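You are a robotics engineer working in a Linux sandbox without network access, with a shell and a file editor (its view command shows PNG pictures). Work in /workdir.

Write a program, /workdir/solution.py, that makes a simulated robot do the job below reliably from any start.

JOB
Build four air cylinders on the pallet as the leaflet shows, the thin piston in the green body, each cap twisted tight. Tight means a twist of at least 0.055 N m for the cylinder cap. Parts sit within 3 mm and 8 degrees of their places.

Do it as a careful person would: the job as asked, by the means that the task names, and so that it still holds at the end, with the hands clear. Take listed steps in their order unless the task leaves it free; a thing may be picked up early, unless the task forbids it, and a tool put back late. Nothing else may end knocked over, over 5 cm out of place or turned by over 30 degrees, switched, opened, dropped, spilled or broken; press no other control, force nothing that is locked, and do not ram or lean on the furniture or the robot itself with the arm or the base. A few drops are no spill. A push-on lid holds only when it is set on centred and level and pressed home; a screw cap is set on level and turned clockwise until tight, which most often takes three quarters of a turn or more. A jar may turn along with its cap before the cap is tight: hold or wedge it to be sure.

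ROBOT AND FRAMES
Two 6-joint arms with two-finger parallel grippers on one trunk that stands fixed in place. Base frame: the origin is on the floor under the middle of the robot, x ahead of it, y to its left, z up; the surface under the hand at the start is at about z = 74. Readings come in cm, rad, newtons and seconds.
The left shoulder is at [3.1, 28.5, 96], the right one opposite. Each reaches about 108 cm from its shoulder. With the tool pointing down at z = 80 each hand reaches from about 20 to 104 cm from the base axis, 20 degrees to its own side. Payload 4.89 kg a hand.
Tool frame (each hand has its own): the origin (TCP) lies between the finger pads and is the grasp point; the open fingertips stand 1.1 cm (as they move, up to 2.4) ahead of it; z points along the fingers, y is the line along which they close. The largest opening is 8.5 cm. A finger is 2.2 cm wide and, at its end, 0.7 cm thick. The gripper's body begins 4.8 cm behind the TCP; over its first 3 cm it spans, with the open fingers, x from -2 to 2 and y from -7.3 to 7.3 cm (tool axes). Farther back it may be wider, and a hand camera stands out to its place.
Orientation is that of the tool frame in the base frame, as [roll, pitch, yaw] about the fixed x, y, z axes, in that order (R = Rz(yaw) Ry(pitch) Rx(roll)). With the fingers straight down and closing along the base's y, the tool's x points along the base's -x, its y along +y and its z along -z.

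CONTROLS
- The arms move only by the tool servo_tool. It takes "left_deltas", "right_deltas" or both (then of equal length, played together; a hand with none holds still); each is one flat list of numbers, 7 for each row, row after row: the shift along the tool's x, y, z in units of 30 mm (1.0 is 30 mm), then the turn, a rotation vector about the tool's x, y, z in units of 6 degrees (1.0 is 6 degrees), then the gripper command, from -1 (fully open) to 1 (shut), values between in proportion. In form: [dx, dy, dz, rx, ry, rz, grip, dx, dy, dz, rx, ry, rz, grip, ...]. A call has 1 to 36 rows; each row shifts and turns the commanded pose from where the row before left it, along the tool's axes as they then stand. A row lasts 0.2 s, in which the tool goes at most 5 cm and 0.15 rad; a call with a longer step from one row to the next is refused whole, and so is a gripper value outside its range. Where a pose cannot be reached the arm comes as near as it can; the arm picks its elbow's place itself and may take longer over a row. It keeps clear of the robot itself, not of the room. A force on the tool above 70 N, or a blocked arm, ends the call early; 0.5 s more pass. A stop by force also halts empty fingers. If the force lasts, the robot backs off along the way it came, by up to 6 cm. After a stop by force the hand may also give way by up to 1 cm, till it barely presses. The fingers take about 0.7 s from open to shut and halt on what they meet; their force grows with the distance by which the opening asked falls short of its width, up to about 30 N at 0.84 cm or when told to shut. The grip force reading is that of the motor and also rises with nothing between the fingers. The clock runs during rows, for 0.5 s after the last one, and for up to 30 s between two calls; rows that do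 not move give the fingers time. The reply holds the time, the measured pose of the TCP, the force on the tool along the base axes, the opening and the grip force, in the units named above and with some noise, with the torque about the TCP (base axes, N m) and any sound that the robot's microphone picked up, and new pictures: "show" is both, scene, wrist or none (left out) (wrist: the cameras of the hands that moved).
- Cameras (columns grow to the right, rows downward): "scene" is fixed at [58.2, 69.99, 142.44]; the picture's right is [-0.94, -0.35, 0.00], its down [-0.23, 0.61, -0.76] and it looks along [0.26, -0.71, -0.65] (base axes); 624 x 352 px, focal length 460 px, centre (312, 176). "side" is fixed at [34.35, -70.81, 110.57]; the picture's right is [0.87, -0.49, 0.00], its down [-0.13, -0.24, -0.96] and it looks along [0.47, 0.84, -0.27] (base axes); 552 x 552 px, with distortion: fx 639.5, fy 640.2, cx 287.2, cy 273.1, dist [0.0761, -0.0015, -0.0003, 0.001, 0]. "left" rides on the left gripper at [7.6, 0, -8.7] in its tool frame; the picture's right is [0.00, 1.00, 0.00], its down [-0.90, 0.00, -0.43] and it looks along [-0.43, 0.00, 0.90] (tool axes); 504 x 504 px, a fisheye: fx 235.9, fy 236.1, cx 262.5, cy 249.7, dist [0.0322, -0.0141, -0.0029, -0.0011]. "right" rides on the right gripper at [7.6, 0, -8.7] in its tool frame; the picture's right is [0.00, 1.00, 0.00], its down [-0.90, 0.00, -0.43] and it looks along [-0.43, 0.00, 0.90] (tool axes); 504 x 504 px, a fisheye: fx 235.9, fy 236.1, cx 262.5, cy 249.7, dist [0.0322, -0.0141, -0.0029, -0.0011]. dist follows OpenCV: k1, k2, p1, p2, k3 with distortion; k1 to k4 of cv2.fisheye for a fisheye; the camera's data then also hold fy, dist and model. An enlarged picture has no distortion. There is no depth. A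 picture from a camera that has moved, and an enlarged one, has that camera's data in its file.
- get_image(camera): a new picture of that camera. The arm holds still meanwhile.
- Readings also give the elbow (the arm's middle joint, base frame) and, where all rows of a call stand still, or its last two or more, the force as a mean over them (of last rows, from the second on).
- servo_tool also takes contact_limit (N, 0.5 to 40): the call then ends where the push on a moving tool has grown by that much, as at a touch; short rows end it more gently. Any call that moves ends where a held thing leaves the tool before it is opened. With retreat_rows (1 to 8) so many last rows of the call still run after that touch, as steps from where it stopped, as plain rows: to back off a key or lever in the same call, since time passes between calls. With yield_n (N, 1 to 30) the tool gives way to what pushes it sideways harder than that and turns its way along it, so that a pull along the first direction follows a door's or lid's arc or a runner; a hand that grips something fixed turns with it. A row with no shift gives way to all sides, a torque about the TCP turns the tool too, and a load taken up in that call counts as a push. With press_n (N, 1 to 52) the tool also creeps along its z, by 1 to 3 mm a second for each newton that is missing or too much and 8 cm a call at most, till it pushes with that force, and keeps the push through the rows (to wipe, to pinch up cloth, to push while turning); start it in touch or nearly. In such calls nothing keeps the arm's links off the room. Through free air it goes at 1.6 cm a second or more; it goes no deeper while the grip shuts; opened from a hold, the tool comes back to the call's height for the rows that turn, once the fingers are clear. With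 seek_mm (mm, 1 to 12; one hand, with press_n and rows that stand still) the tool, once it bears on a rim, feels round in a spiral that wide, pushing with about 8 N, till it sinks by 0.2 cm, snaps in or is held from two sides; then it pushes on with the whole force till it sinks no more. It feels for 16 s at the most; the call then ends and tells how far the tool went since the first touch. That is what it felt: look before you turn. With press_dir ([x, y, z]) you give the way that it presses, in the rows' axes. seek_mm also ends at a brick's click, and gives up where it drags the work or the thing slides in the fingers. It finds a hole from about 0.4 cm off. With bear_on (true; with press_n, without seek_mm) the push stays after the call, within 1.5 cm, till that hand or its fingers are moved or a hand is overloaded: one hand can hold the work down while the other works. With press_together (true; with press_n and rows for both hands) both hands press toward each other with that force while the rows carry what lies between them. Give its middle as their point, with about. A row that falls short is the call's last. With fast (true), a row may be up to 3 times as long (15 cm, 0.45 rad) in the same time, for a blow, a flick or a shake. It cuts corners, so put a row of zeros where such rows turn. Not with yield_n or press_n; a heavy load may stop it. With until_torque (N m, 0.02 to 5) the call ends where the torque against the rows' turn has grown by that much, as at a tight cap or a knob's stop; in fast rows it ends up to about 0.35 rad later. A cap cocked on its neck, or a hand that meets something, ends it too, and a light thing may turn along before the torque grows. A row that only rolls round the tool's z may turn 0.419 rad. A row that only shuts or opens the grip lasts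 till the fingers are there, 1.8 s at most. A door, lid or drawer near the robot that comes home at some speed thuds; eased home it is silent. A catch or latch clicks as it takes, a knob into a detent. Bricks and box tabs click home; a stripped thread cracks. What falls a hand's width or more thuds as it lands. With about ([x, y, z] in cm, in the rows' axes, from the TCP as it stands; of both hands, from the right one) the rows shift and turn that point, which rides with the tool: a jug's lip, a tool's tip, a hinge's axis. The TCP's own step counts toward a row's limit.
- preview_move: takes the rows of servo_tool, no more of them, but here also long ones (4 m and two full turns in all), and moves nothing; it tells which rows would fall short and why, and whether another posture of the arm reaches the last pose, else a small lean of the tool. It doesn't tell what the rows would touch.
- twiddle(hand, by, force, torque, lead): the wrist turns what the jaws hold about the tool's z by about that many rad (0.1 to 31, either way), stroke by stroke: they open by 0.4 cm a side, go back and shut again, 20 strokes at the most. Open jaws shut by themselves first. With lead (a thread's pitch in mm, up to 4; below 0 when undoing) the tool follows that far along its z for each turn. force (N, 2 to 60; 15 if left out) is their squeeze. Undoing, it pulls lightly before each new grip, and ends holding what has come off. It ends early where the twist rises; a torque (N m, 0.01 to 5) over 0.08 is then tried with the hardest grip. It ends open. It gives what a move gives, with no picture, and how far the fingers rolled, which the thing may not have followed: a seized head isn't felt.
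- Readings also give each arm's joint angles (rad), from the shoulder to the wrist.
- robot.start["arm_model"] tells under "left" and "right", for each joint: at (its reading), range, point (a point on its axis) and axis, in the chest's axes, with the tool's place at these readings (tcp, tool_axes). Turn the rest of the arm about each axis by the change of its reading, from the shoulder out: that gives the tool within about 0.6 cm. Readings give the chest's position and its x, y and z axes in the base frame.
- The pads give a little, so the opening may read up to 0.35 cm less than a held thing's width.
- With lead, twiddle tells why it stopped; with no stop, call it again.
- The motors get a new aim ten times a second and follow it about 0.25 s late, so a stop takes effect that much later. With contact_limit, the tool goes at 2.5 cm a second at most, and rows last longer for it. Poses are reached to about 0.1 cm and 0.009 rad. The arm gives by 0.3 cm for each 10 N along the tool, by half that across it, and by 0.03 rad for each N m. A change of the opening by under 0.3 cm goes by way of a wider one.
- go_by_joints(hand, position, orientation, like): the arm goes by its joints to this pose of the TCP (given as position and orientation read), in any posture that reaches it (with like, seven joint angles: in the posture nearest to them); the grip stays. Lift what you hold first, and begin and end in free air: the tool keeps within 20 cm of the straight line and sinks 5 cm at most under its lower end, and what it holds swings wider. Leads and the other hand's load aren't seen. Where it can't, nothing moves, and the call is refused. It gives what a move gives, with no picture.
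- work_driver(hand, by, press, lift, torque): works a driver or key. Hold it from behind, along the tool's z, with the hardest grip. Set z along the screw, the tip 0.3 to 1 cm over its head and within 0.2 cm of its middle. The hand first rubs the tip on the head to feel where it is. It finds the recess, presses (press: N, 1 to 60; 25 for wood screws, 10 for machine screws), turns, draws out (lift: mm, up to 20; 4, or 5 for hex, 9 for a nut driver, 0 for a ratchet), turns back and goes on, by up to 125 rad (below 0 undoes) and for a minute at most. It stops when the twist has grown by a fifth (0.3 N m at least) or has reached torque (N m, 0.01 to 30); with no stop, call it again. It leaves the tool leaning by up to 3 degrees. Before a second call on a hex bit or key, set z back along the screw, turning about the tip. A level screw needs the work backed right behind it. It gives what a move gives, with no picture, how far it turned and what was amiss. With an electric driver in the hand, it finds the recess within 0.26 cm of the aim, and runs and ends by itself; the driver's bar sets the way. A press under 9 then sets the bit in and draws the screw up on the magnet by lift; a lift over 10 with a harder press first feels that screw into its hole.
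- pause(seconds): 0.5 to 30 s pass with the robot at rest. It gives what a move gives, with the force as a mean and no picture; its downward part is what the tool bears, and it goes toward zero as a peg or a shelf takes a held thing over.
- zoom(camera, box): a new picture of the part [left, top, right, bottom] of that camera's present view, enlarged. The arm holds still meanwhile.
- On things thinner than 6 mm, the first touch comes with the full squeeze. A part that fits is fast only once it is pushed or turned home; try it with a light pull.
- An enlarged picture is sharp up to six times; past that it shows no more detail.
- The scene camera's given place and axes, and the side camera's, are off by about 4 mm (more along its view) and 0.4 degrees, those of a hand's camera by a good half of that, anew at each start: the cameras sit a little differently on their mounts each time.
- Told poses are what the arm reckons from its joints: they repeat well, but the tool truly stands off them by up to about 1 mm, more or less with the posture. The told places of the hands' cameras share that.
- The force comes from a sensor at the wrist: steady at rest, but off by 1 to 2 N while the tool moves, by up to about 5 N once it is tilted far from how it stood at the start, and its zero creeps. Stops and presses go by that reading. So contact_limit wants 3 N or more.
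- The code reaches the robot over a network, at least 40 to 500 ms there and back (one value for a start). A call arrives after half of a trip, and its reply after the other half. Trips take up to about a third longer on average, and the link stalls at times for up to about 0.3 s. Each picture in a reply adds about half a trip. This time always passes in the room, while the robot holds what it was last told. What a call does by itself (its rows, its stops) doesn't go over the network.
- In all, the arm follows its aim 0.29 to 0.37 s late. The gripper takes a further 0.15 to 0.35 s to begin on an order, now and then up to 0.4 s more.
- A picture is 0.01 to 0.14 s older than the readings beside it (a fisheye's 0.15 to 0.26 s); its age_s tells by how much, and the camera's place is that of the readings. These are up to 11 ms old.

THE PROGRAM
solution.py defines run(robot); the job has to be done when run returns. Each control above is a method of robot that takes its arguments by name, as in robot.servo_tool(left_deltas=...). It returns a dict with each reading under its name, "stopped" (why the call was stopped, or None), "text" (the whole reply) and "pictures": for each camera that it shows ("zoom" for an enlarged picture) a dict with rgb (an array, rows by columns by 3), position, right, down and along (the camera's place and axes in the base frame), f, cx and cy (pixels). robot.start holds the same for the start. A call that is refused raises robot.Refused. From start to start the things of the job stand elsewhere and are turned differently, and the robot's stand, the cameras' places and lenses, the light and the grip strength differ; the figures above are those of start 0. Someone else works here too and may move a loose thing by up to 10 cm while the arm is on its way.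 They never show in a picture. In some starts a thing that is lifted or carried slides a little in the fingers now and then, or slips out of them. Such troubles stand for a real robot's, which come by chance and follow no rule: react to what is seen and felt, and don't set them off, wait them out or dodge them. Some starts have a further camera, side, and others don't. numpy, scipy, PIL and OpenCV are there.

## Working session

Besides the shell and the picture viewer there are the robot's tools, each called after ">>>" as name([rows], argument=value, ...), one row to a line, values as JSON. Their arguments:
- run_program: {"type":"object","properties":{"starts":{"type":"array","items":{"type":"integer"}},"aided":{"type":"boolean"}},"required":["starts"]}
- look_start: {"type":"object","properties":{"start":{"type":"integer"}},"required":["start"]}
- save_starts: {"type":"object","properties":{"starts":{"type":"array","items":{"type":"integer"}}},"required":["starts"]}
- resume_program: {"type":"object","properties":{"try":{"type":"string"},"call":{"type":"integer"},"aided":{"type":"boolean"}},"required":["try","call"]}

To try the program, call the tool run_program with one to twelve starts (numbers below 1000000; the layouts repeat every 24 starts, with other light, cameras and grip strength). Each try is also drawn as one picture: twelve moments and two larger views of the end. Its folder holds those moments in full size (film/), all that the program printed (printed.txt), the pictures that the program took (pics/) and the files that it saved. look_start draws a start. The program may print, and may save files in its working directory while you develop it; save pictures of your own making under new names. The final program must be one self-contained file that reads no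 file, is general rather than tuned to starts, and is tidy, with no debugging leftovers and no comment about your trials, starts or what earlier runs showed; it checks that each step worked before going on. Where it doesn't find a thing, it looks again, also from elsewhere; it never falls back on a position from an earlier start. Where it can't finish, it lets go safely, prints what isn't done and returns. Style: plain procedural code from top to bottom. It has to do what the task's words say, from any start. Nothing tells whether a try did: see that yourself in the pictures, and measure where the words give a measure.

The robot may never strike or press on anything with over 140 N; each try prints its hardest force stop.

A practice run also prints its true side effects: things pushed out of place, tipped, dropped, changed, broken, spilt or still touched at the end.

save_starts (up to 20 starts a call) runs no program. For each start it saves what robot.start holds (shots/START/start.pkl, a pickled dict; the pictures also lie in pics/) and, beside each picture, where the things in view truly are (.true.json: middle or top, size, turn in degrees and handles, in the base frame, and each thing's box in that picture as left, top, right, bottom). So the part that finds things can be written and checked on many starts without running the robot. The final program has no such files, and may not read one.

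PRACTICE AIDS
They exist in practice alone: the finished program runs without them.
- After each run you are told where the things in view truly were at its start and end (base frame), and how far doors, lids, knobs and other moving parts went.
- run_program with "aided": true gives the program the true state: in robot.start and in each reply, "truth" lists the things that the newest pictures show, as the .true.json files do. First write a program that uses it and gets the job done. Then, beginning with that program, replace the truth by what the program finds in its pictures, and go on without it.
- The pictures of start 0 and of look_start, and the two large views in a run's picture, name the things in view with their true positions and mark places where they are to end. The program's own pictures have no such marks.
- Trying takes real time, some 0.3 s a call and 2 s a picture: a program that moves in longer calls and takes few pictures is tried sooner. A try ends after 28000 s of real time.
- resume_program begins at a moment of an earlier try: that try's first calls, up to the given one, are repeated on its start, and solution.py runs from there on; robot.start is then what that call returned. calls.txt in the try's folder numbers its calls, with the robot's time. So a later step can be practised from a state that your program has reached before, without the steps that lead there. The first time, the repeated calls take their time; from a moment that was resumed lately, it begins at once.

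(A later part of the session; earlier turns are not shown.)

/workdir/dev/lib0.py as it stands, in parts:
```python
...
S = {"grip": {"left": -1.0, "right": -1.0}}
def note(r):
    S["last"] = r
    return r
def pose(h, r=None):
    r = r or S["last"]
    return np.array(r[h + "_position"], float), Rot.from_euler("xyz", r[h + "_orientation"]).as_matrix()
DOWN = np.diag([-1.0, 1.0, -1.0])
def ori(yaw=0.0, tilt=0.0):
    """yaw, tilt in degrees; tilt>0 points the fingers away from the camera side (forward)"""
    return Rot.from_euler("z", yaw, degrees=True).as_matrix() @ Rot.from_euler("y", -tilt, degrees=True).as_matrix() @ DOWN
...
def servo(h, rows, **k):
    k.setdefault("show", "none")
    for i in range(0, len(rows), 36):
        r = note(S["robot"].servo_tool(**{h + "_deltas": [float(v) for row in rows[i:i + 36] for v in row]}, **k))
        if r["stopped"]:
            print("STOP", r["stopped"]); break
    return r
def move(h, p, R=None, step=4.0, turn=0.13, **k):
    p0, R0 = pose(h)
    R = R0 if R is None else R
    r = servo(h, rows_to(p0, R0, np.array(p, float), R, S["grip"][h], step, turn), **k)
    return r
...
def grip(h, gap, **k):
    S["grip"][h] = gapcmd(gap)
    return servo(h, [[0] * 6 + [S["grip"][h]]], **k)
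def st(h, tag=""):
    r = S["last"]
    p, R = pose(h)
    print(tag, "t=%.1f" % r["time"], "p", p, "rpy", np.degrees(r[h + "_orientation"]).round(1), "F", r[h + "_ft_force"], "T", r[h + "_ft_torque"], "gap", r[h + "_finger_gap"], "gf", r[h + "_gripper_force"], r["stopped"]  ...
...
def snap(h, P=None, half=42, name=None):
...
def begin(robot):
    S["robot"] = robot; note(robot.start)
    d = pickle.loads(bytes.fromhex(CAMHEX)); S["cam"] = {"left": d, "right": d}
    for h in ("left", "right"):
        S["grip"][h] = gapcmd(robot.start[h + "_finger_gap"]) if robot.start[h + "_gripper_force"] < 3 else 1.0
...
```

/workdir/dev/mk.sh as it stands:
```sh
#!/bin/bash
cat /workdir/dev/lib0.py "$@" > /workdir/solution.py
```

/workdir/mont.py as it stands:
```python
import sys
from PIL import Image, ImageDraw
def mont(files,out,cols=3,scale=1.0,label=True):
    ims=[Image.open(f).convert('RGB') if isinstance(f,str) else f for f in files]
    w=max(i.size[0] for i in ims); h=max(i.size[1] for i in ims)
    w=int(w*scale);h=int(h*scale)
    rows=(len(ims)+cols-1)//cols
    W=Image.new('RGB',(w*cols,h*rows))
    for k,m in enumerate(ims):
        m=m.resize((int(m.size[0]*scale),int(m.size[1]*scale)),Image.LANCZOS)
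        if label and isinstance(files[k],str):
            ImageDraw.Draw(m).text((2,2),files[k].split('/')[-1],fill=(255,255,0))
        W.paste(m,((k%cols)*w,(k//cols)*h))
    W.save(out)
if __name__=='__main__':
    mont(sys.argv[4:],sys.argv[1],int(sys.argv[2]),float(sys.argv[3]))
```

View /workdir/m.png

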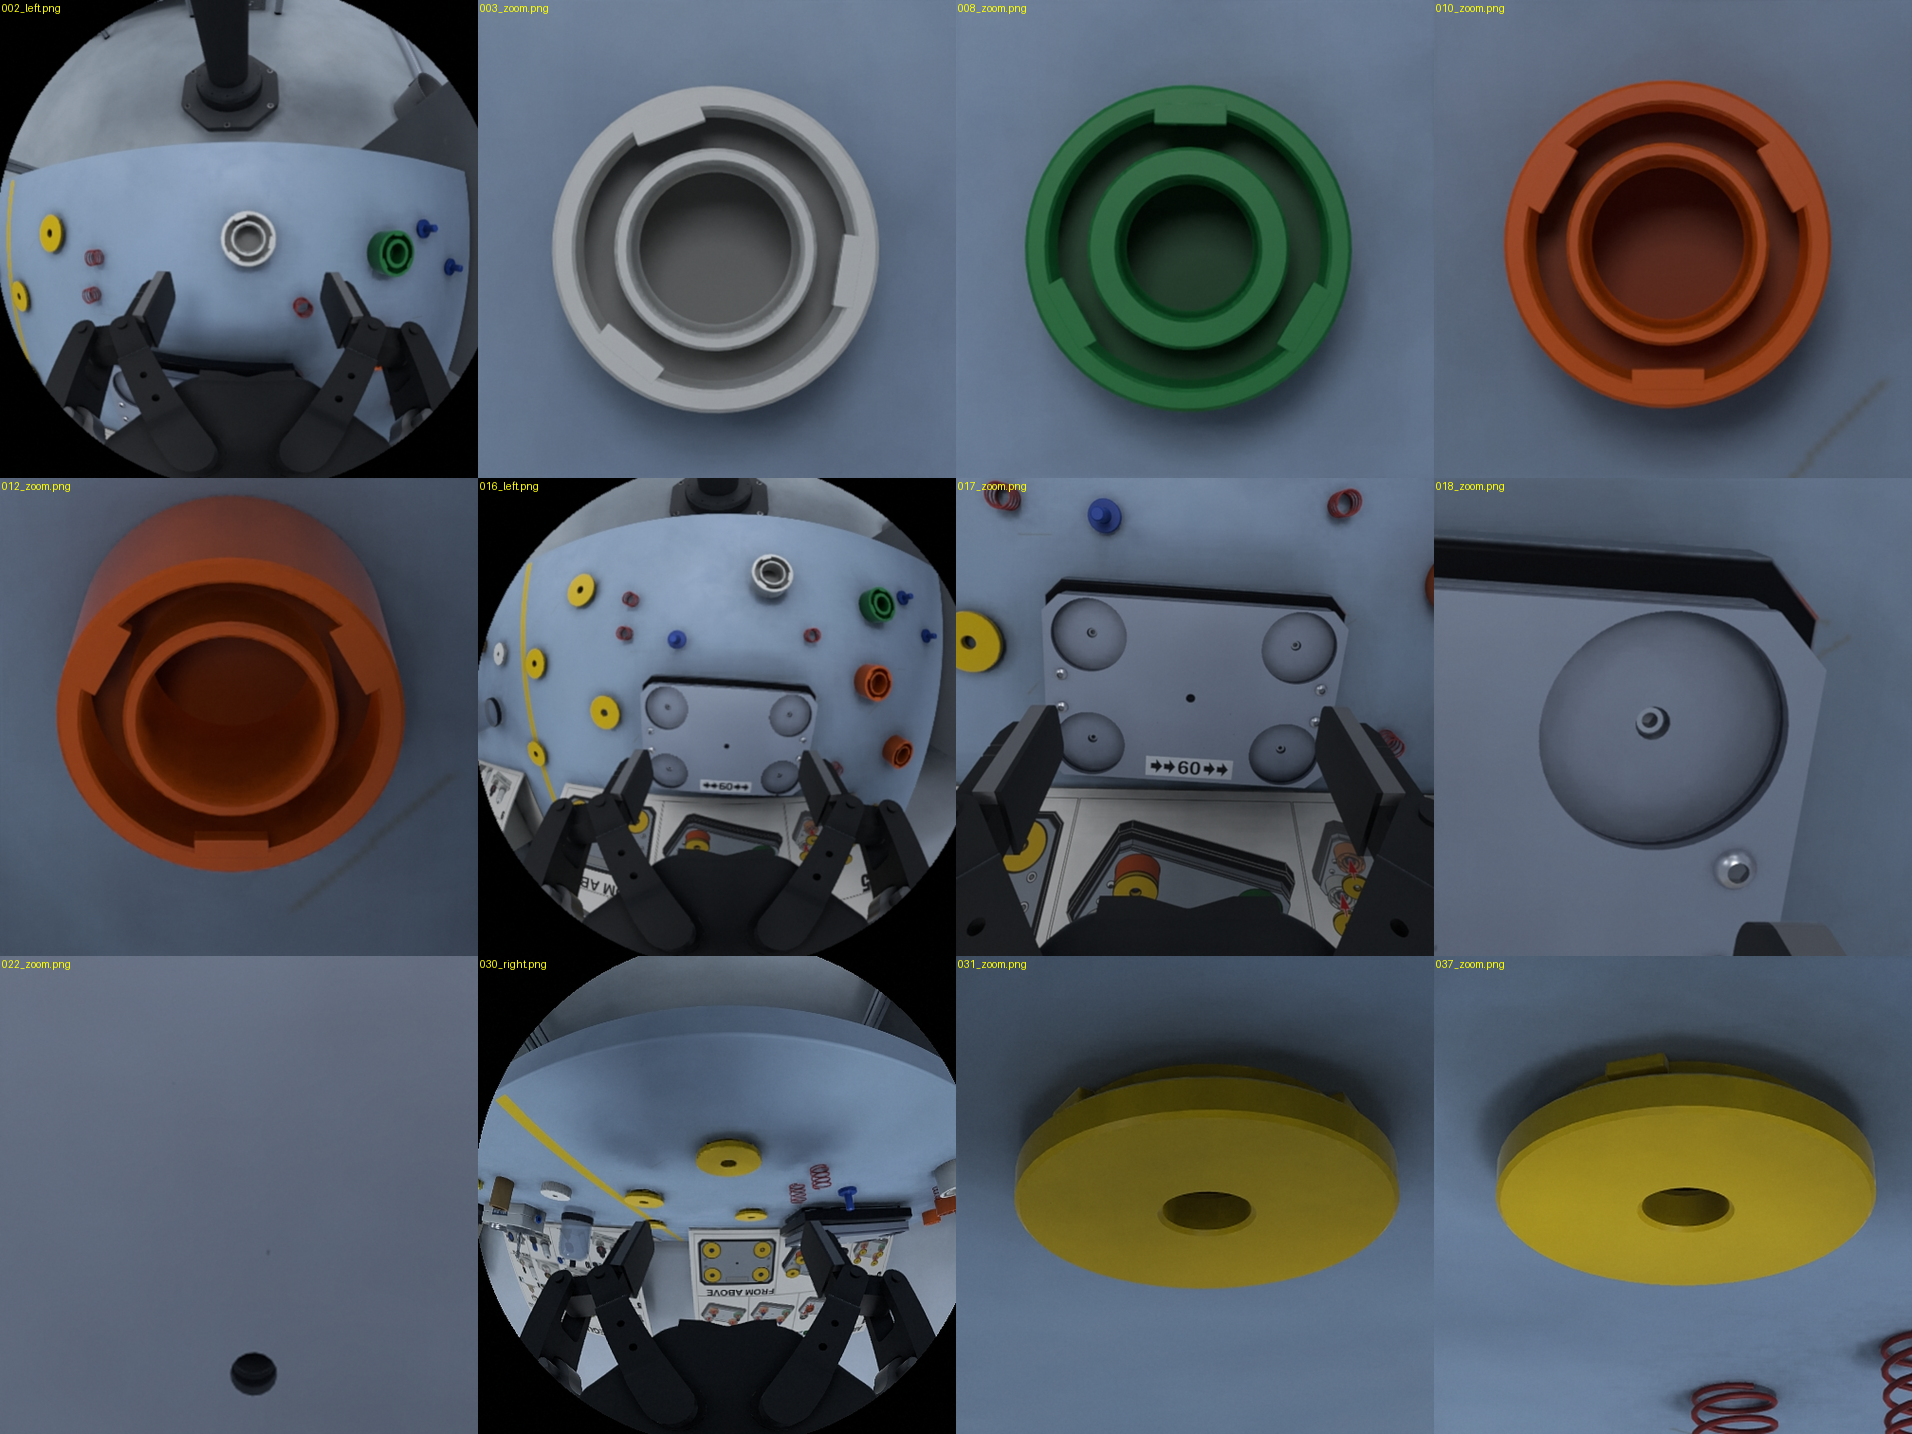

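```bash
cd /workdir
cat > dev/e2.py <<'E'
def run(robot):
    begin(robot)
    T=robot.start["truth"]
    caps=[t["centre"] for t in T if "cap" in t["name"]]
    for h,P in (("left",[70.8,21.3,76.2]),("right",[69.0,-12.8,74.8])):
        P=np.array(P)
        move(h,[P[0],P[1],P[2]+7],ori(0,0)); st(h,"a")
        for k in range(3):
            note(robot.pause(seconds=0.5)); st(h,"pause")
        for k in range(3):
            servo(h,[[0]*6+[-1]]); st(h,"zero")
        for k in range(4):
            servo(h,[[0.01,0,0,0,0,0,-1]]); st(h,"x-.03")
        for k in range(4):
            move(h,[P[0],P[1],P[2]+7],ori(0,0)); st(h,"again")
        i=0
        for dz in (4.5,12):
            for yaw in (-80,-40,0,40,80):
                move(h,[P[0],P[1],P[2]+dz],ori(yaw,0)); note(robot.pause(seconds=0.5))
                snap(h,P,42,"roll_%s_%d"%(h,i)); i+=1
        for d,yaw,tilt in (((3,0,4.5),0,0),((7,0,4.5),0,0),((4,4,4.5),0,0),((4,-4,4.5),0,0),((0,0,5),0,20),((3,0,5),0,-20)):
            move(h,P+d,ori(yaw,tilt)); note(robot.pause(seconds=0.5))
            snap(h,P,42,"roll_%s_%d"%(h,i)); i+=1
        move(h,[55,P[1],100],ori(0,-10))
        for g in (8.5,6,4,2,1,0):
            grip(h,g); note(robot.pause(seconds=0.5)); st(h,"g")
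            p,R=pose(h)
            if g>3:
                for s in (-1,1): snap(h,p+R@[0,s*(g/2+.3),1],42,"fing_%s_%d_%d"%(h,g,s))
            else: snap(h,p+R@[0,0,1.2],42,"fing_%s_%d_0"%(h,g))
        q=[68,15 if h=="left" else -18,78]
        move(h,q,ori(0,0)); 
        move(h,[q[0],q[1],75.5],contact_limit=3,step=0.3); st(h,"touch")
        note(robot.pause(seconds=1)); st(h,"pause")
        for k in range(5):
            servo(h,[[0,0,-0.02,0,0,0,1],[0]*6+[1],[0]*6+[1],[0]*6+[1]]); st(h,"up")
        move(h,[55,P[1]*1.5,100]); grip(h,8.5)
E
dev/mk.sh dev/e2.py
```

```text
(no output)
```

>>> run_program(starts=[0], aided=true)

```text
start 0: the program ran to its end; ended at 237 s after 190 calls; force stops 0; side effects: none; picture: runs/006_start0/film.png
truly, at the start (base frame, cm): assembly pallet middle [86.1, 4.3, 76.0], turned -3.0 degrees; wide-bore cylinder body middle [79.8, 21.0, 75.2], turned -180.0 degrees; wide piston middle [76.0, -0.9, 75.0], turned 28.0 degrees; coil spring middle [75.0, -6.7, 74.7], turned -164.0 degrees; narrow-bore cylinder body middle [70.8, 21.3, 75.1], turned -1.0 degrees; thin piston middle [99.0, 27.4, 75.0], turned 6.0 degrees; coil spring middle [90.8, 18.0, 74.7], turned -93.0 degrees; wide-bore cylinder body middle [69.5, 8.5, 75.2], turned 21.0 degrees; wide piston middle [72.8, 31.3, 75.0], turned 113.0 degrees; coil spring middle [75.3, 13.1, 74.7], turned 69.0 degrees; wide-bore cylinder body middle [88.8, 27.5, 75.2], turned -82.0 degrees; wide piston middle [68.6, 26.4, 75.0], turned -11.0 degrees; coil spring middle [71.4, -6.0, 74.7], turned 150.0 degrees; cylinder cap middle [83.8, -10.0, 74.4], turned 140.0 degrees; cylinder cap middle [77.1, -21.1, 74.4], turned -144.0 degrees; cylinder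 cap middle [69.0, -12.8, 74.4], turned 57.0 degrees
truly, at the end (base frame, cm): assembly pallet middle [86.1, 4.3, 76.0], turned -3.0 degrees; wide-bore cylinder body middle [79.8, 21.0, 75.2], turned -180.0 degrees; wide piston middle [76.0, -0.9, 75.0], turned 28.0 degrees; coil spring middle [75.0, -6.7, 74.7], turned -164.0 degrees; narrow-bore cylinder body middle [74.1, 27.2, 75.1], turned -10.0 degrees; thin piston middle [99.0, 27.4, 75.0], turned 6.0 degrees; coil spring middle [90.8, 18.0, 74.7], turned -93.0 degrees; wide-bore cylinder body middle [69.5, 8.5, 75.2], turned 21.0 degrees; wide piston middle [72.8, 31.3, 75.0], turned 113.0 degrees; coil spring middle [75.3, 13.1, 74.7], turned 69.0 degrees; wide-bore cylinder body middle [88.8, 27.5, 75.2], turned -82.0 degrees; wide piston middle [68.6, 26.4, 75.0], turned -11.0 degrees; coil spring middle [71.4, -6.0, 74.7], turned 150.0 degrees; cylinder cap middle [83.8, -10.0, 74.4], turned 140.0 degrees; cylinder cap middle [77.1, -21.1, 74.4], turned -144.0 degrees; cylinder cap middle [69.0, -12.8, 74.4], turned 57.0 degrees
llow a turn about the tool's z of: [2.793, -3.142]
g t=201.0 p [ 54.96 -12.71  99.95] rpy [-179.9  -10.1  179.8] F [-0.4, -0.2, 0.4] T [0.04, -0.05, 0.01] gap 8.51 gf 0.1  
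g t=204.6 p [ 54.97 -12.71  99.96] rpy [-179.9  -10.1  179.8] F [-0.4, -0.4, 0.3] T [0.05, -0.04, 0.0] gap 6.05 gf 0.1  
g t=208.1 p [ 54.97 -12.71  99.96] rpy [-179.9  -10.1  179.8] F [-0.4, -0.5, 0.3] T [0.08, -0.04, 0.01] gap 4.03 gf 0.1  
g t=211.5 p [ 54.97 -12.71  99.96] rpy [-179.9  -10.1  179.8] F [-0.3, -0.3, 0.1] T [0.04, -0.03, 0.01] gap 2.03 gf 0.1  
g t=214.5 p [ 54.96 -12.71  99.96] rpy [-179.9  -10.1  179.8] F [-0.3, -0.4, 0.0] T [0.06, -0.01, 0.0] gap 1.04 gf 0.1  
g t=217.6 p [ 54.96 -12.71  99.96] rpy [-179.9  -10.1  179.8] F [-0.3, -0.4, 0.2] T [0.07, -0.03, 0.01] gap 0.0 gf 22.2  
STOP stopped in row 8 (right hand): the force on the tool changed by as much as was asked; the commanded pose now lies on the row's line, as far along as the tool got
touch t=222.7 p [ 68.07 -17.96  76.4 ] rpy [-180.     0.1  179.8] F [-0.2, 0.1, 0.9] T [0.0, -0.02, 0.04] gap 0.0 gf 22.4 stopped in row 8 (right hand): the force on the tool changed by as much as was asked; the commanded pose now lies on the row's line, as far along as the tool got right joints allow a turn about the tool's z of: [2.793, -3.142] | stopped in row 8 (right hand): the force on the tool changed by as much as was asked; the commanded pose now lies on the row's line, as far along as the tool got
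pause t=224.4 p [ 68.07 -17.96  76.4 ] rpy [179.9   0.1 179.8] F [-0.3, 0.1, 0.8] T [-0.01, -0.02, 0.05] gap 0.0 gf 22.3  
up t=226.0 p [ 68.07 -17.96  76.4 ] rpy [179.9   0.1 179.8] F [-0.4, 0.1, 0.7] T [-0.01, -0.03, 0.04] gap 0.0 gf 22.0  right joints allow a turn about the tool's z of: [2.793, -3.142]
up t=227.6 p [ 68.04 -17.96  76.46] rpy [179.9   0.1 179.8] F [-0.4, 0.2, 0.2] T [-0.03, -0.03, 0.03] gap 0.0 gf 22.7  right joints allow a turn about the tool's z of: [2.793, -3.142]
up t=229.3 p [ 68.05 -17.95  76.57] rpy [179.9   0.1 179.8] F [0.0, -0.1, 0.4] T [0.02, 0.02, 0.03] gap 0.0 gf 22.6  right joints allow a turn about the tool's z of: [2.793, -3.142]
up t=230.9 p [ 68.05 -17.95  76.57] rpy [179.9   0.1 179.8] F [-0.3, -0.3, 0.6] T [0.04, -0.04, 0.02] gap 0.0 gf 22.2  right joints allow a turn about the tool's z of: [2.793, -3.142]
up t=232.5 p [ 68.05 -17.93  76.69] rpy [179.9   0.1 179.8] F [0.3, -0.2, 0.5] T [0.03, 0.06, 0.02] gap 0.0 gf 23.2  right joints allow a turn about the tool's z of: [2.793, -3.142]
```

```bash
cd /workdir; D=$(ls -d runs/* | tail -1); cut -c1-130 $D/printed.txt | head -32; python3 - <<E
import pickle,glob
from PIL import Image
from mont import mont
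fs=sorted(glob.glob("$D/fing_left*.pkl"))+["$D/roll_left_%d.pkl"%i for i in (0,9,14)]+["$D/roll_right_%d.pkl"%i for i in (0,9,14)]
print([f.split('/')[-1] for f in fs])
mont([Image.fromarray(pickle.load(open(f,'rb'))[0]['rgb']) for f in fs],'m.png',5,0.75)
E
```

```text
a t=2.1 p [70.77 21.28 83.18] rpy [180.   -0.2 180. ] F [-0.9, 0.4, 0.8] T [-0.08, -0.14, 0.0] gap 8.51 gf 0.0  left joints allow 
pause t=3.4 p [70.77 21.29 83.19] rpy [ 180.    0. -180.] F [-0.3, 0.6, 0.2] T [-0.1, -0.02, 0.0] gap 8.51 gf 0.0  
pause t=4.6 p [70.77 21.29 83.18] rpy [ 180.    0. -180.] F [-0.2, 0.9, -0.1] T [-0.13, -0.02, 0.0] gap 8.51 gf 0.1  
pause t=5.9 p [70.77 21.29 83.18] rpy [ 180.    0. -180.] F [-0.4, 0.8, 0.2] T [-0.12, -0.06, 0.01] gap 8.51 gf 0.1  
zero t=6.9 p [70.77 21.29 83.18] rpy [ 180.    0. -180.] F [-0.4, 0.5, 0.6] T [-0.08, -0.06, 0.0] gap 8.51 gf 0.0  left joints all
zero t=7.9 p [70.77 21.29 83.18] rpy [ 180.    0. -180.] F [-0.4, 0.8, 0.2] T [-0.12, -0.06, 0.0] gap 8.51 gf 0.0  left joints all
zero t=8.9 p [70.77 21.29 83.18] rpy [ 180.    0. -180.] F [-0.3, 0.9, 0.0] T [-0.12, -0.03, -0.01] gap 8.51 gf 0.1  left joints a
x-.03 t=9.9 p [70.77 21.29 83.18] rpy [ 180.    0. -180.] F [-0.2, 0.6, -0.1] T [-0.09, -0.03, 0.01] gap 8.51 gf 0.1  left joints 
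x-.03 t=10.9 p [70.68 21.24 83.2 ] rpy [ 180.    0. -180.] F [-0.5, 1.0, -0.4] T [-0.14, -0.08, 0.0] gap 8.51 gf 0.0  left joints 
x-.03 t=12.0 p [70.68 21.24 83.19] rpy [ 180.    0. -180.] F [-0.3, 1.2, 0.2] T [-0.17, -0.05, -0.01] gap 8.51 gf 0.0  left joints
x-.03 t=13.0 p [70.68 21.24 83.19] rpy [ 180.    0. -180.] F [0.0, 0.8, -0.2] T [-0.11, 0.0, 0.0] gap 8.51 gf 0.1  left joints all
again t=14.0 p [70.73 21.38 83.19] rpy [ 180.    0. -180.] F [-0.1, 1.0, -0.2] T [-0.15, -0.02, 0.01] gap 8.51 gf 0.1  left joints
again t=15.0 p [70.77 21.26 83.21] rpy [ 180.    0. -180.] F [-0.2, 0.7, -0.2] T [-0.11, -0.03, 0.01] gap 8.51 gf 0.1  left joints
again t=16.0 p [70.9  21.3  83.18] rpy [ 180.    0. -180.] F [-0.7, 0.6, 0.1] T [-0.11, -0.1, 0.02] gap 8.51 gf 0.1  left joints a
again t=17.1 p [70.79 21.26 83.2 ] rpy [ 180.    0. -180.] F [-0.7, 0.3, -0.3] T [-0.06, -0.11, 0.02] gap 8.51 gf 0.1  left joints
g t=81.9 p [ 55.05  21.31 100.03] rpy [179.7 -10.3 179.8] F [-0.2, 0.2, -0.2] T [-0.02, -0.01, 0.04] gap 8.51 gf 0.1  
g t=85.5 p [ 55.05  21.32 100.03] rpy [-179.8  -10.2  179.7] F [0.0, 0.2, 0.1] T [-0.02, 0.0, 0.03] gap 6.05 gf 0.1  
g t=89.0 p [ 55.05  21.31 100.04] rpy [-179.8  -10.2  179.7] F [-0.1, 0.5, 0.0] T [-0.07, -0.02, 0.04] gap 4.03 gf 0.1  
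g t=92.6 p [ 55.05  21.31 100.03] rpy [-179.8  -10.2  179.7] F [-0.2, 0.3, -0.5] T [-0.05, -0.01, 0.03] gap 2.03 gf 0.1  
g t=95.6 p [ 55.05  21.31 100.03] rpy [-179.8  -10.2  179.7] F [-0.3, 0.4, -0.2] T [-0.06, -0.03, 0.03] gap 1.04 gf 0.1  
g t=98.6 p [ 55.05  21.31 100.03] rpy [-179.8  -10.2  179.7] F [-0.4, 0.6, 0.0] T [-0.09, -0.04, 0.04] gap 0.0 gf 21.4  
STOP stopped in row 8 (left hand): the force on the tool changed by as much as was asked; the commanded pose now lies on the row's
touch t=103.7 p [68.05 15.05 76.4 ] rpy [ 179.7   -0.1 -179.9] F [-0.1, 0.4, -0.2] T [-0.06, -0.04, 0.01] gap 0.0 gf 22.2 stopped 
pause t=105.4 p [68.05 15.05 76.4 ] rpy [ 179.7   -0.1 -179.9] F [-0.4, 0.7, -0.3] T [-0.1, -0.04, 0.0] gap 0.0 gf 22.0  
up t=107.0 p [68.05 15.05 76.4 ] rpy [ 179.7   -0.1 -179.9] F [0.1, 0.2, 0.1] T [-0.03, 0.03, 0.01] gap 0.0 gf 21.7  left joints a
up t=108.7 p [68.06 15.07 76.5 ] rpy [ 179.7   -0.1 -179.9] F [-0.2, 0.1, -0.3] T [-0.01, -0.01, 0.0] gap 0.0 gf 22.2  left joints
up t=110.3 p [68.05 15.06 76.61] rpy [ 179.7   -0.1 -179.9] F [-0.1, 0.5, -0.5] T [-0.07, -0.01, 0.0] gap 0.0 gf 22.1  left joints
up t=111.9 p [68.05 15.06 76.6 ] rpy [ 179.7   -0.1 -179.9] F [-0.2, 0.2, -0.1] T [-0.03, -0.03, -0.01] gap 0.0 gf 21.7  left join
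up t=113.5 p [68.05 15.09 76.69] rpy [ 179.7   -0.1 -179.9] F [0.0, 0.4, -0.3] T [-0.05, 0.0, -0.01] gap 0.0 gf 21.8  left joints 
a t=120.7 p [ 68.96 -12.82  81.79] rpy [-179.8   -0.1 -179.8] F [-0.3, -0.3, 0.5] T [0.06, -0.03, 0.03] gap 8.51 gf 0.0  right joi
pause t=122.0 p [ 68.98 -12.85  81.8 ] rpy [-179.9   -0.1 -179.8] F [-0.3, -0.3, 0.2] T [0.04, -0.04, 0.02] gap 8.51 gf 0.0  
pause t=123.2 p [ 68.98 -12.85  81.79] rpy [-179.9   -0.1 -179.8] F [-0.2, -0.3, 0.1] T [0.03, -0.03, 0.03] gap 8.51 gf 0.0  
['fing_left_0_0.pkl', 'fing_left_1_0.pkl', 'fing_left_2_0.pkl', 'fing_left_4_-1.pkl', 'fing_left_4_1.pkl', 'fing_left_6_-1.pkl', 'fing_left_6_1.pkl', 'fing_left_8_-1.pkl', 'fing_left_8_1.pkl', 'roll_left_0.pkl', 'roll_left_9.pkl', 'roll_left_14.pkl', 'roll_right_0.pkl', 'roll_right_9.pkl', 'roll_right_14.pkl']
```

View /workdir/m.png

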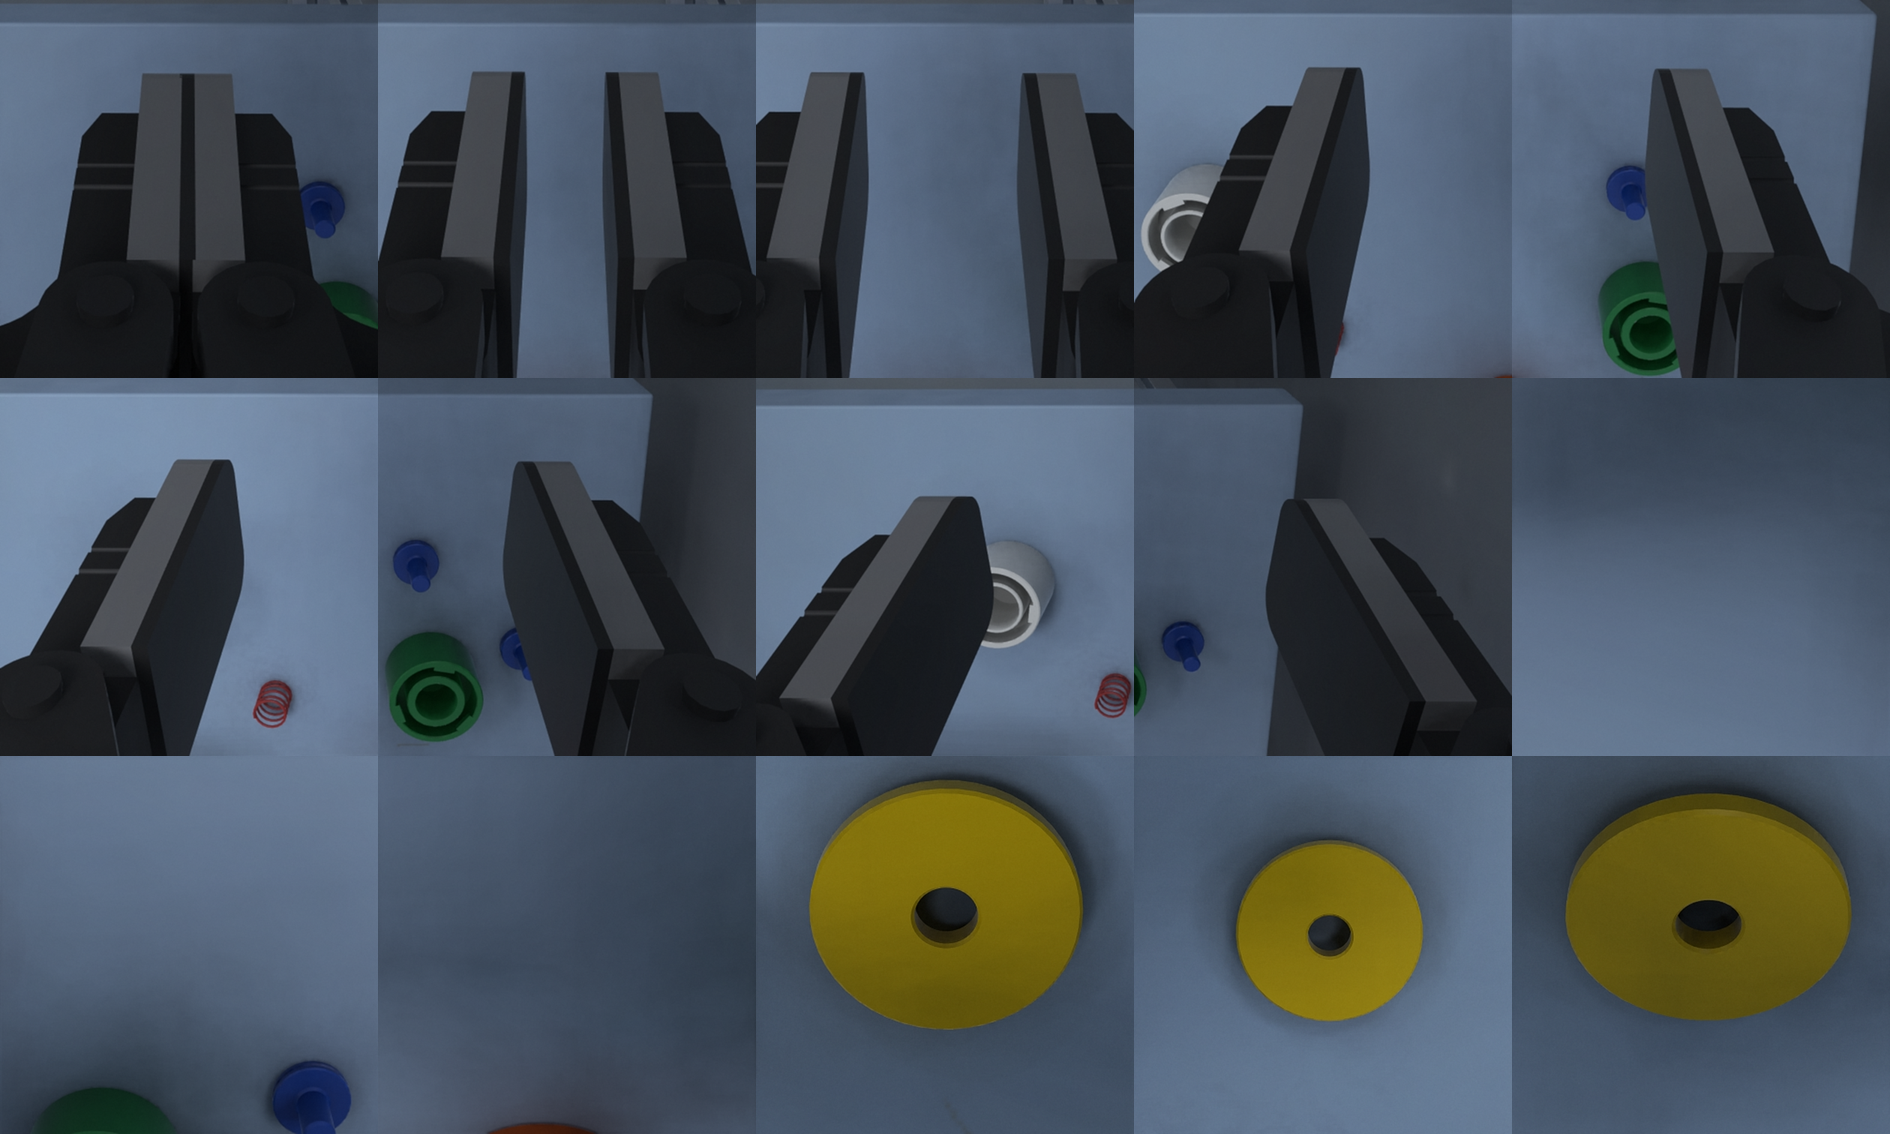

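```bash
cd /workdir
cat > dev/e3.py <<'E'
def run(robot):
    begin(robot); h="left"
    move(h,[80,10,90],ori(0,0)); note(robot.pause(seconds=0.5))
    p0,R0=pose(h); cmd=np.zeros(3); log=[]
    def go(d,n=1,tail=1,tag="",**k):
        nonlocal cmd
        d=np.array(d,float); cmd=cmd+d
        servo(h,[list(DOWN.T@d/3/n)+[0,0,0,-1]]*n+[[0]*6+[-1]]*tail,**k)
        p,R=pose(h); print(tag,"cmd",cmd,"err",(p-p0-cmd).round(2),"pos",(p-p0).round(2),np.degrees(Rot.from_matrix(R@DOWN.T).as_rotvec()).round(2),S["last"][h+"_joint angles"])
    for k in range(14): go([0.02,0,0],tag="x")
    for k in range(14): go([-0.02,0,0],tag="x")
    for k in range(10): go([0,0.02,0],tag="y")
    for d in ([1,0,0],[-1,0,0],[0,1,0],[0,-1,0],[0,0,1],[0,0,1],[0,0,-1]):
        go(d,tag="away"); go(-np.array(d),tag="back")
    for k in range(8): go([0,0,-0.25],tag="z")
    go([0,0,2],tag="up")
    for k in range(4): go([0,0,-0.5],n=5,tag="zslow")
    go([0,0,2],tag="up")
    for k in range(4): go([0,0,-0.5],n=2,tag="zcl",contact_limit=5)
    go([0,0,2],tag="up")
    for k in range(4): go([0.02,0,0],n=1,tag="yield",yield_n=10)
    for k in range(4): go([0.0,0,-0.5],n=2,tag="yield",yield_n=10)
E
dev/mk.sh dev/e3.py
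```

```text
(no output)
```

>>> run_program(starts=[1])

```text
start 1: the program ran to its end; ended at 99 s after 81 calls; force stops 0; side effects: none; picture: runs/007_start1/film.png
truly, at the start (base frame, cm): assembly pallet middle [85.7, 10.6, 76.0], turned -3.0 degrees; wide-bore cylinder body middle [75.2, 32.5, 75.2], turned -64.0 degrees; wide piston middle [85.9, 31.2, 75.0], turned -42.0 degrees; coil spring middle [67.6, 13.2, 74.7], turned 140.0 degrees; narrow-bore cylinder body middle [93.5, 33.9, 75.1], turned 77.0 degrees; thin piston middle [63.6, 14.1, 75.0], turned -126.0 degrees; coil spring middle [91.7, -10.4, 74.7], turned 96.0 degrees; wide-bore cylinder body middle [81.6, 24.6, 75.2], turned 54.0 degrees; wide piston middle [65.1, 3.0, 75.0], turned 25.0 degrees; coil spring middle [68.5, 25.6, 74.7], turned 67.0 degrees; wide-bore cylinder body middle [67.1, 35.1, 75.2], turned -53.0 degrees; wide piston middle [73.3, 5.9, 75.0], turned 46.0 degrees; coil spring middle [83.5, -11.1, 74.7], turned 8.0 degrees; cylinder cap middle [73.6, 25.6, 74.4], turned 82.0 degrees; cylinder cap middle [70.2, -7.0, 74.4], turned -175.0 degrees; cylinder cap middle [88.2, -17.9, 74.4], turned -131.0 degrees
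truly, at the end (base frame, cm): assembly pallet middle [85.7, 10.6, 76.0], turned -3.0 degrees; wide-bore cylinder body middle [75.2, 32.5, 75.2], turned -64.0 degrees; wide piston middle [85.9, 31.2, 75.0], turned -42.0 degrees; coil spring middle [67.6, 13.2, 74.7], turned 140.0 degrees; narrow-bore cylinder body middle [93.5, 33.9, 75.1], turned 77.0 degrees; thin piston middle [63.6, 14.1, 75.0], turned -126.0 degrees; coil spring middle [91.7, -10.4, 74.7], turned 96.0 degrees; wide-bore cylinder body middle [81.6, 24.6, 75.2], turned 54.0 degrees; wide piston middle [65.1, 3.0, 75.0], turned 25.0 degrees; coil spring middle [68.5, 25.6, 74.7], turned 67.0 degrees; wide-bore cylinder body middle [67.1, 35.1, 75.2], turned -53.0 degrees; wide piston middle [73.3, 5.9, 75.0], turned 46.0 degrees; coil spring middle [83.5, -11.1, 74.7], turned 8.0 degrees; cylinder cap middle [73.6, 25.6, 74.4], turned 82.0 degrees; cylinder cap middle [70.2, -7.0, 74.4], turned -175.0 degrees; cylinder cap middle [88.2, -17.9, 74.4], turned -131.0 degrees
 [ 0.    0.03 -0.02] pos [ 0.    0.23 -0.52] [-0.03 -0.    0.03] [0.239, 0.843, 0.0, 1.002, 1.845, 1.571, 0.237]
zslow cmd [ 0.   0.2 -1. ] err [ 0.02  0.   -0.03] pos [ 0.02  0.2  -1.03] [-0.03 -0.    0.03] [0.239, 0.846, 0.0, 1.009, 1.854, 1.571, 0.237]
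zslow cmd [ 0.   0.2 -1.5] err [ 0.04  0.02 -0.02] pos [ 0.04  0.22 -1.52] [-0.03 -0.    0.03] [0.239, 0.85, 0.0, 1.014, 1.864, 1.571, 0.237]
zslow cmd [ 0.   0.2 -2. ] err [ 0.04  0.04 -0.03] pos [ 0.04  0.24 -2.03] [-0.03 -0.    0.03] [0.239, 0.855, 0.0, 1.019, 1.874, 1.571, 0.237]
up cmd [0.  0.2 0. ] err [0.01 0.02 0.02] pos [0.01 0.22 0.02] [-0.03 -0.    0.03] [0.239, 0.838, 0.0, 0.995, 1.833, 1.571, 0.237]
zcl cmd [ 0.   0.2 -0.5] err [0.02 0.02 0.03] pos [ 0.02  0.22 -0.47] [-0.03 -0.    0.03] [0.239, 0.843, 0.0, 1.002, 1.843, 1.571, 0.237]
zcl cmd [ 0.   0.2 -1. ] err [0.   0.01 0.  ] pos [ 0.    0.21 -1.  ] [-0.03 -0.    0.03] [0.239, 0.846, 0.0, 1.009, 1.854, 1.571, 0.237]
zcl cmd [ 0.   0.2 -1.5] err [0.   0.02 0.02] pos [ 0.    0.22 -1.48] [-0.03 -0.    0.03] [0.239, 0.85, 0.0, 1.014, 1.864, 1.571, 0.237]
zcl cmd [ 0.   0.2 -2. ] err [ 0.03  0.03 -0.03] pos [ 0.03  0.23 -2.03] [-0.03 -0.    0.03] [0.239, 0.855, 0.0, 1.019, 1.874, 1.571, 0.237]
up cmd [0.  0.2 0. ] err [ 0.03  0.02 -0.02] pos [ 0.03  0.22 -0.02] [-0.03 -0.    0.03] [0.239, 0.84, 0.0, 0.997, 1.834, 1.571, 0.237]
yield cmd [0.02 0.2  0.  ] err [ 0.01  0.02 -0.03] pos [ 0.03  0.22 -0.03] [-0.03 -0.    0.03] [0.239, 0.84, 0.0, 0.997, 1.834, 1.571, 0.237]
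yield cmd [0.04 0.2  0.  ] err [-0.01  0.02 -0.03] pos [ 0.03  0.22 -0.03] [-0.03 -0.    0.03] [0.239, 0.84, 0.0, 0.997, 1.834, 1.571, 0.237]
yield cmd [0.06 0.2  0.  ] err [-0.03  0.02 -0.03] pos [ 0.03  0.22 -0.03] [-0.03 -0.    0.03] [0.239, 0.84, 0.0, 0.997, 1.834, 1.571, 0.237]
yield cmd [0.08 0.2  0.  ] err [0.01 0.04 0.  ] pos [0.09 0.24 0.  ] [-0.03 -0.    0.03] [0.237, 0.841, 0.0, 0.993, 1.833, 1.571, 0.237]
yield cmd [ 0.08  0.2  -0.5 ] err [0.02 0.03 0.  ] pos [ 0.1   0.23 -0.5 ] [-0.03 -0.    0.03] [0.237, 0.845, 0.0, 0.998, 1.843, 1.571, 0.237]
yield cmd [ 0.08  0.2  -1.  ] err [-0.01  0.02 -0.01] pos [ 0.07  0.22 -1.01] [-0.03 -0.    0.03] [0.237, 0.848, 0.0, 1.005, 1.852, 1.571, 0.237]
yield cmd [ 0.08  0.2  -1.5 ] err [0.01 0.04 0.  ] pos [ 0.09  0.24 -1.5 ] [-0.03 -0.    0.03] [0.237, 0.852, 0.0, 1.011, 1.862, 1.571, 0.237]
yield cmd [ 0.08  0.2  -2.  ] err [0.01 0.03 0.03] pos [ 0.09  0.23 -1.97] [-0.03 -0.    0.03] [0.237, 0.855, 0.0, 1.016, 1.871, 1.571, 0.237]
```

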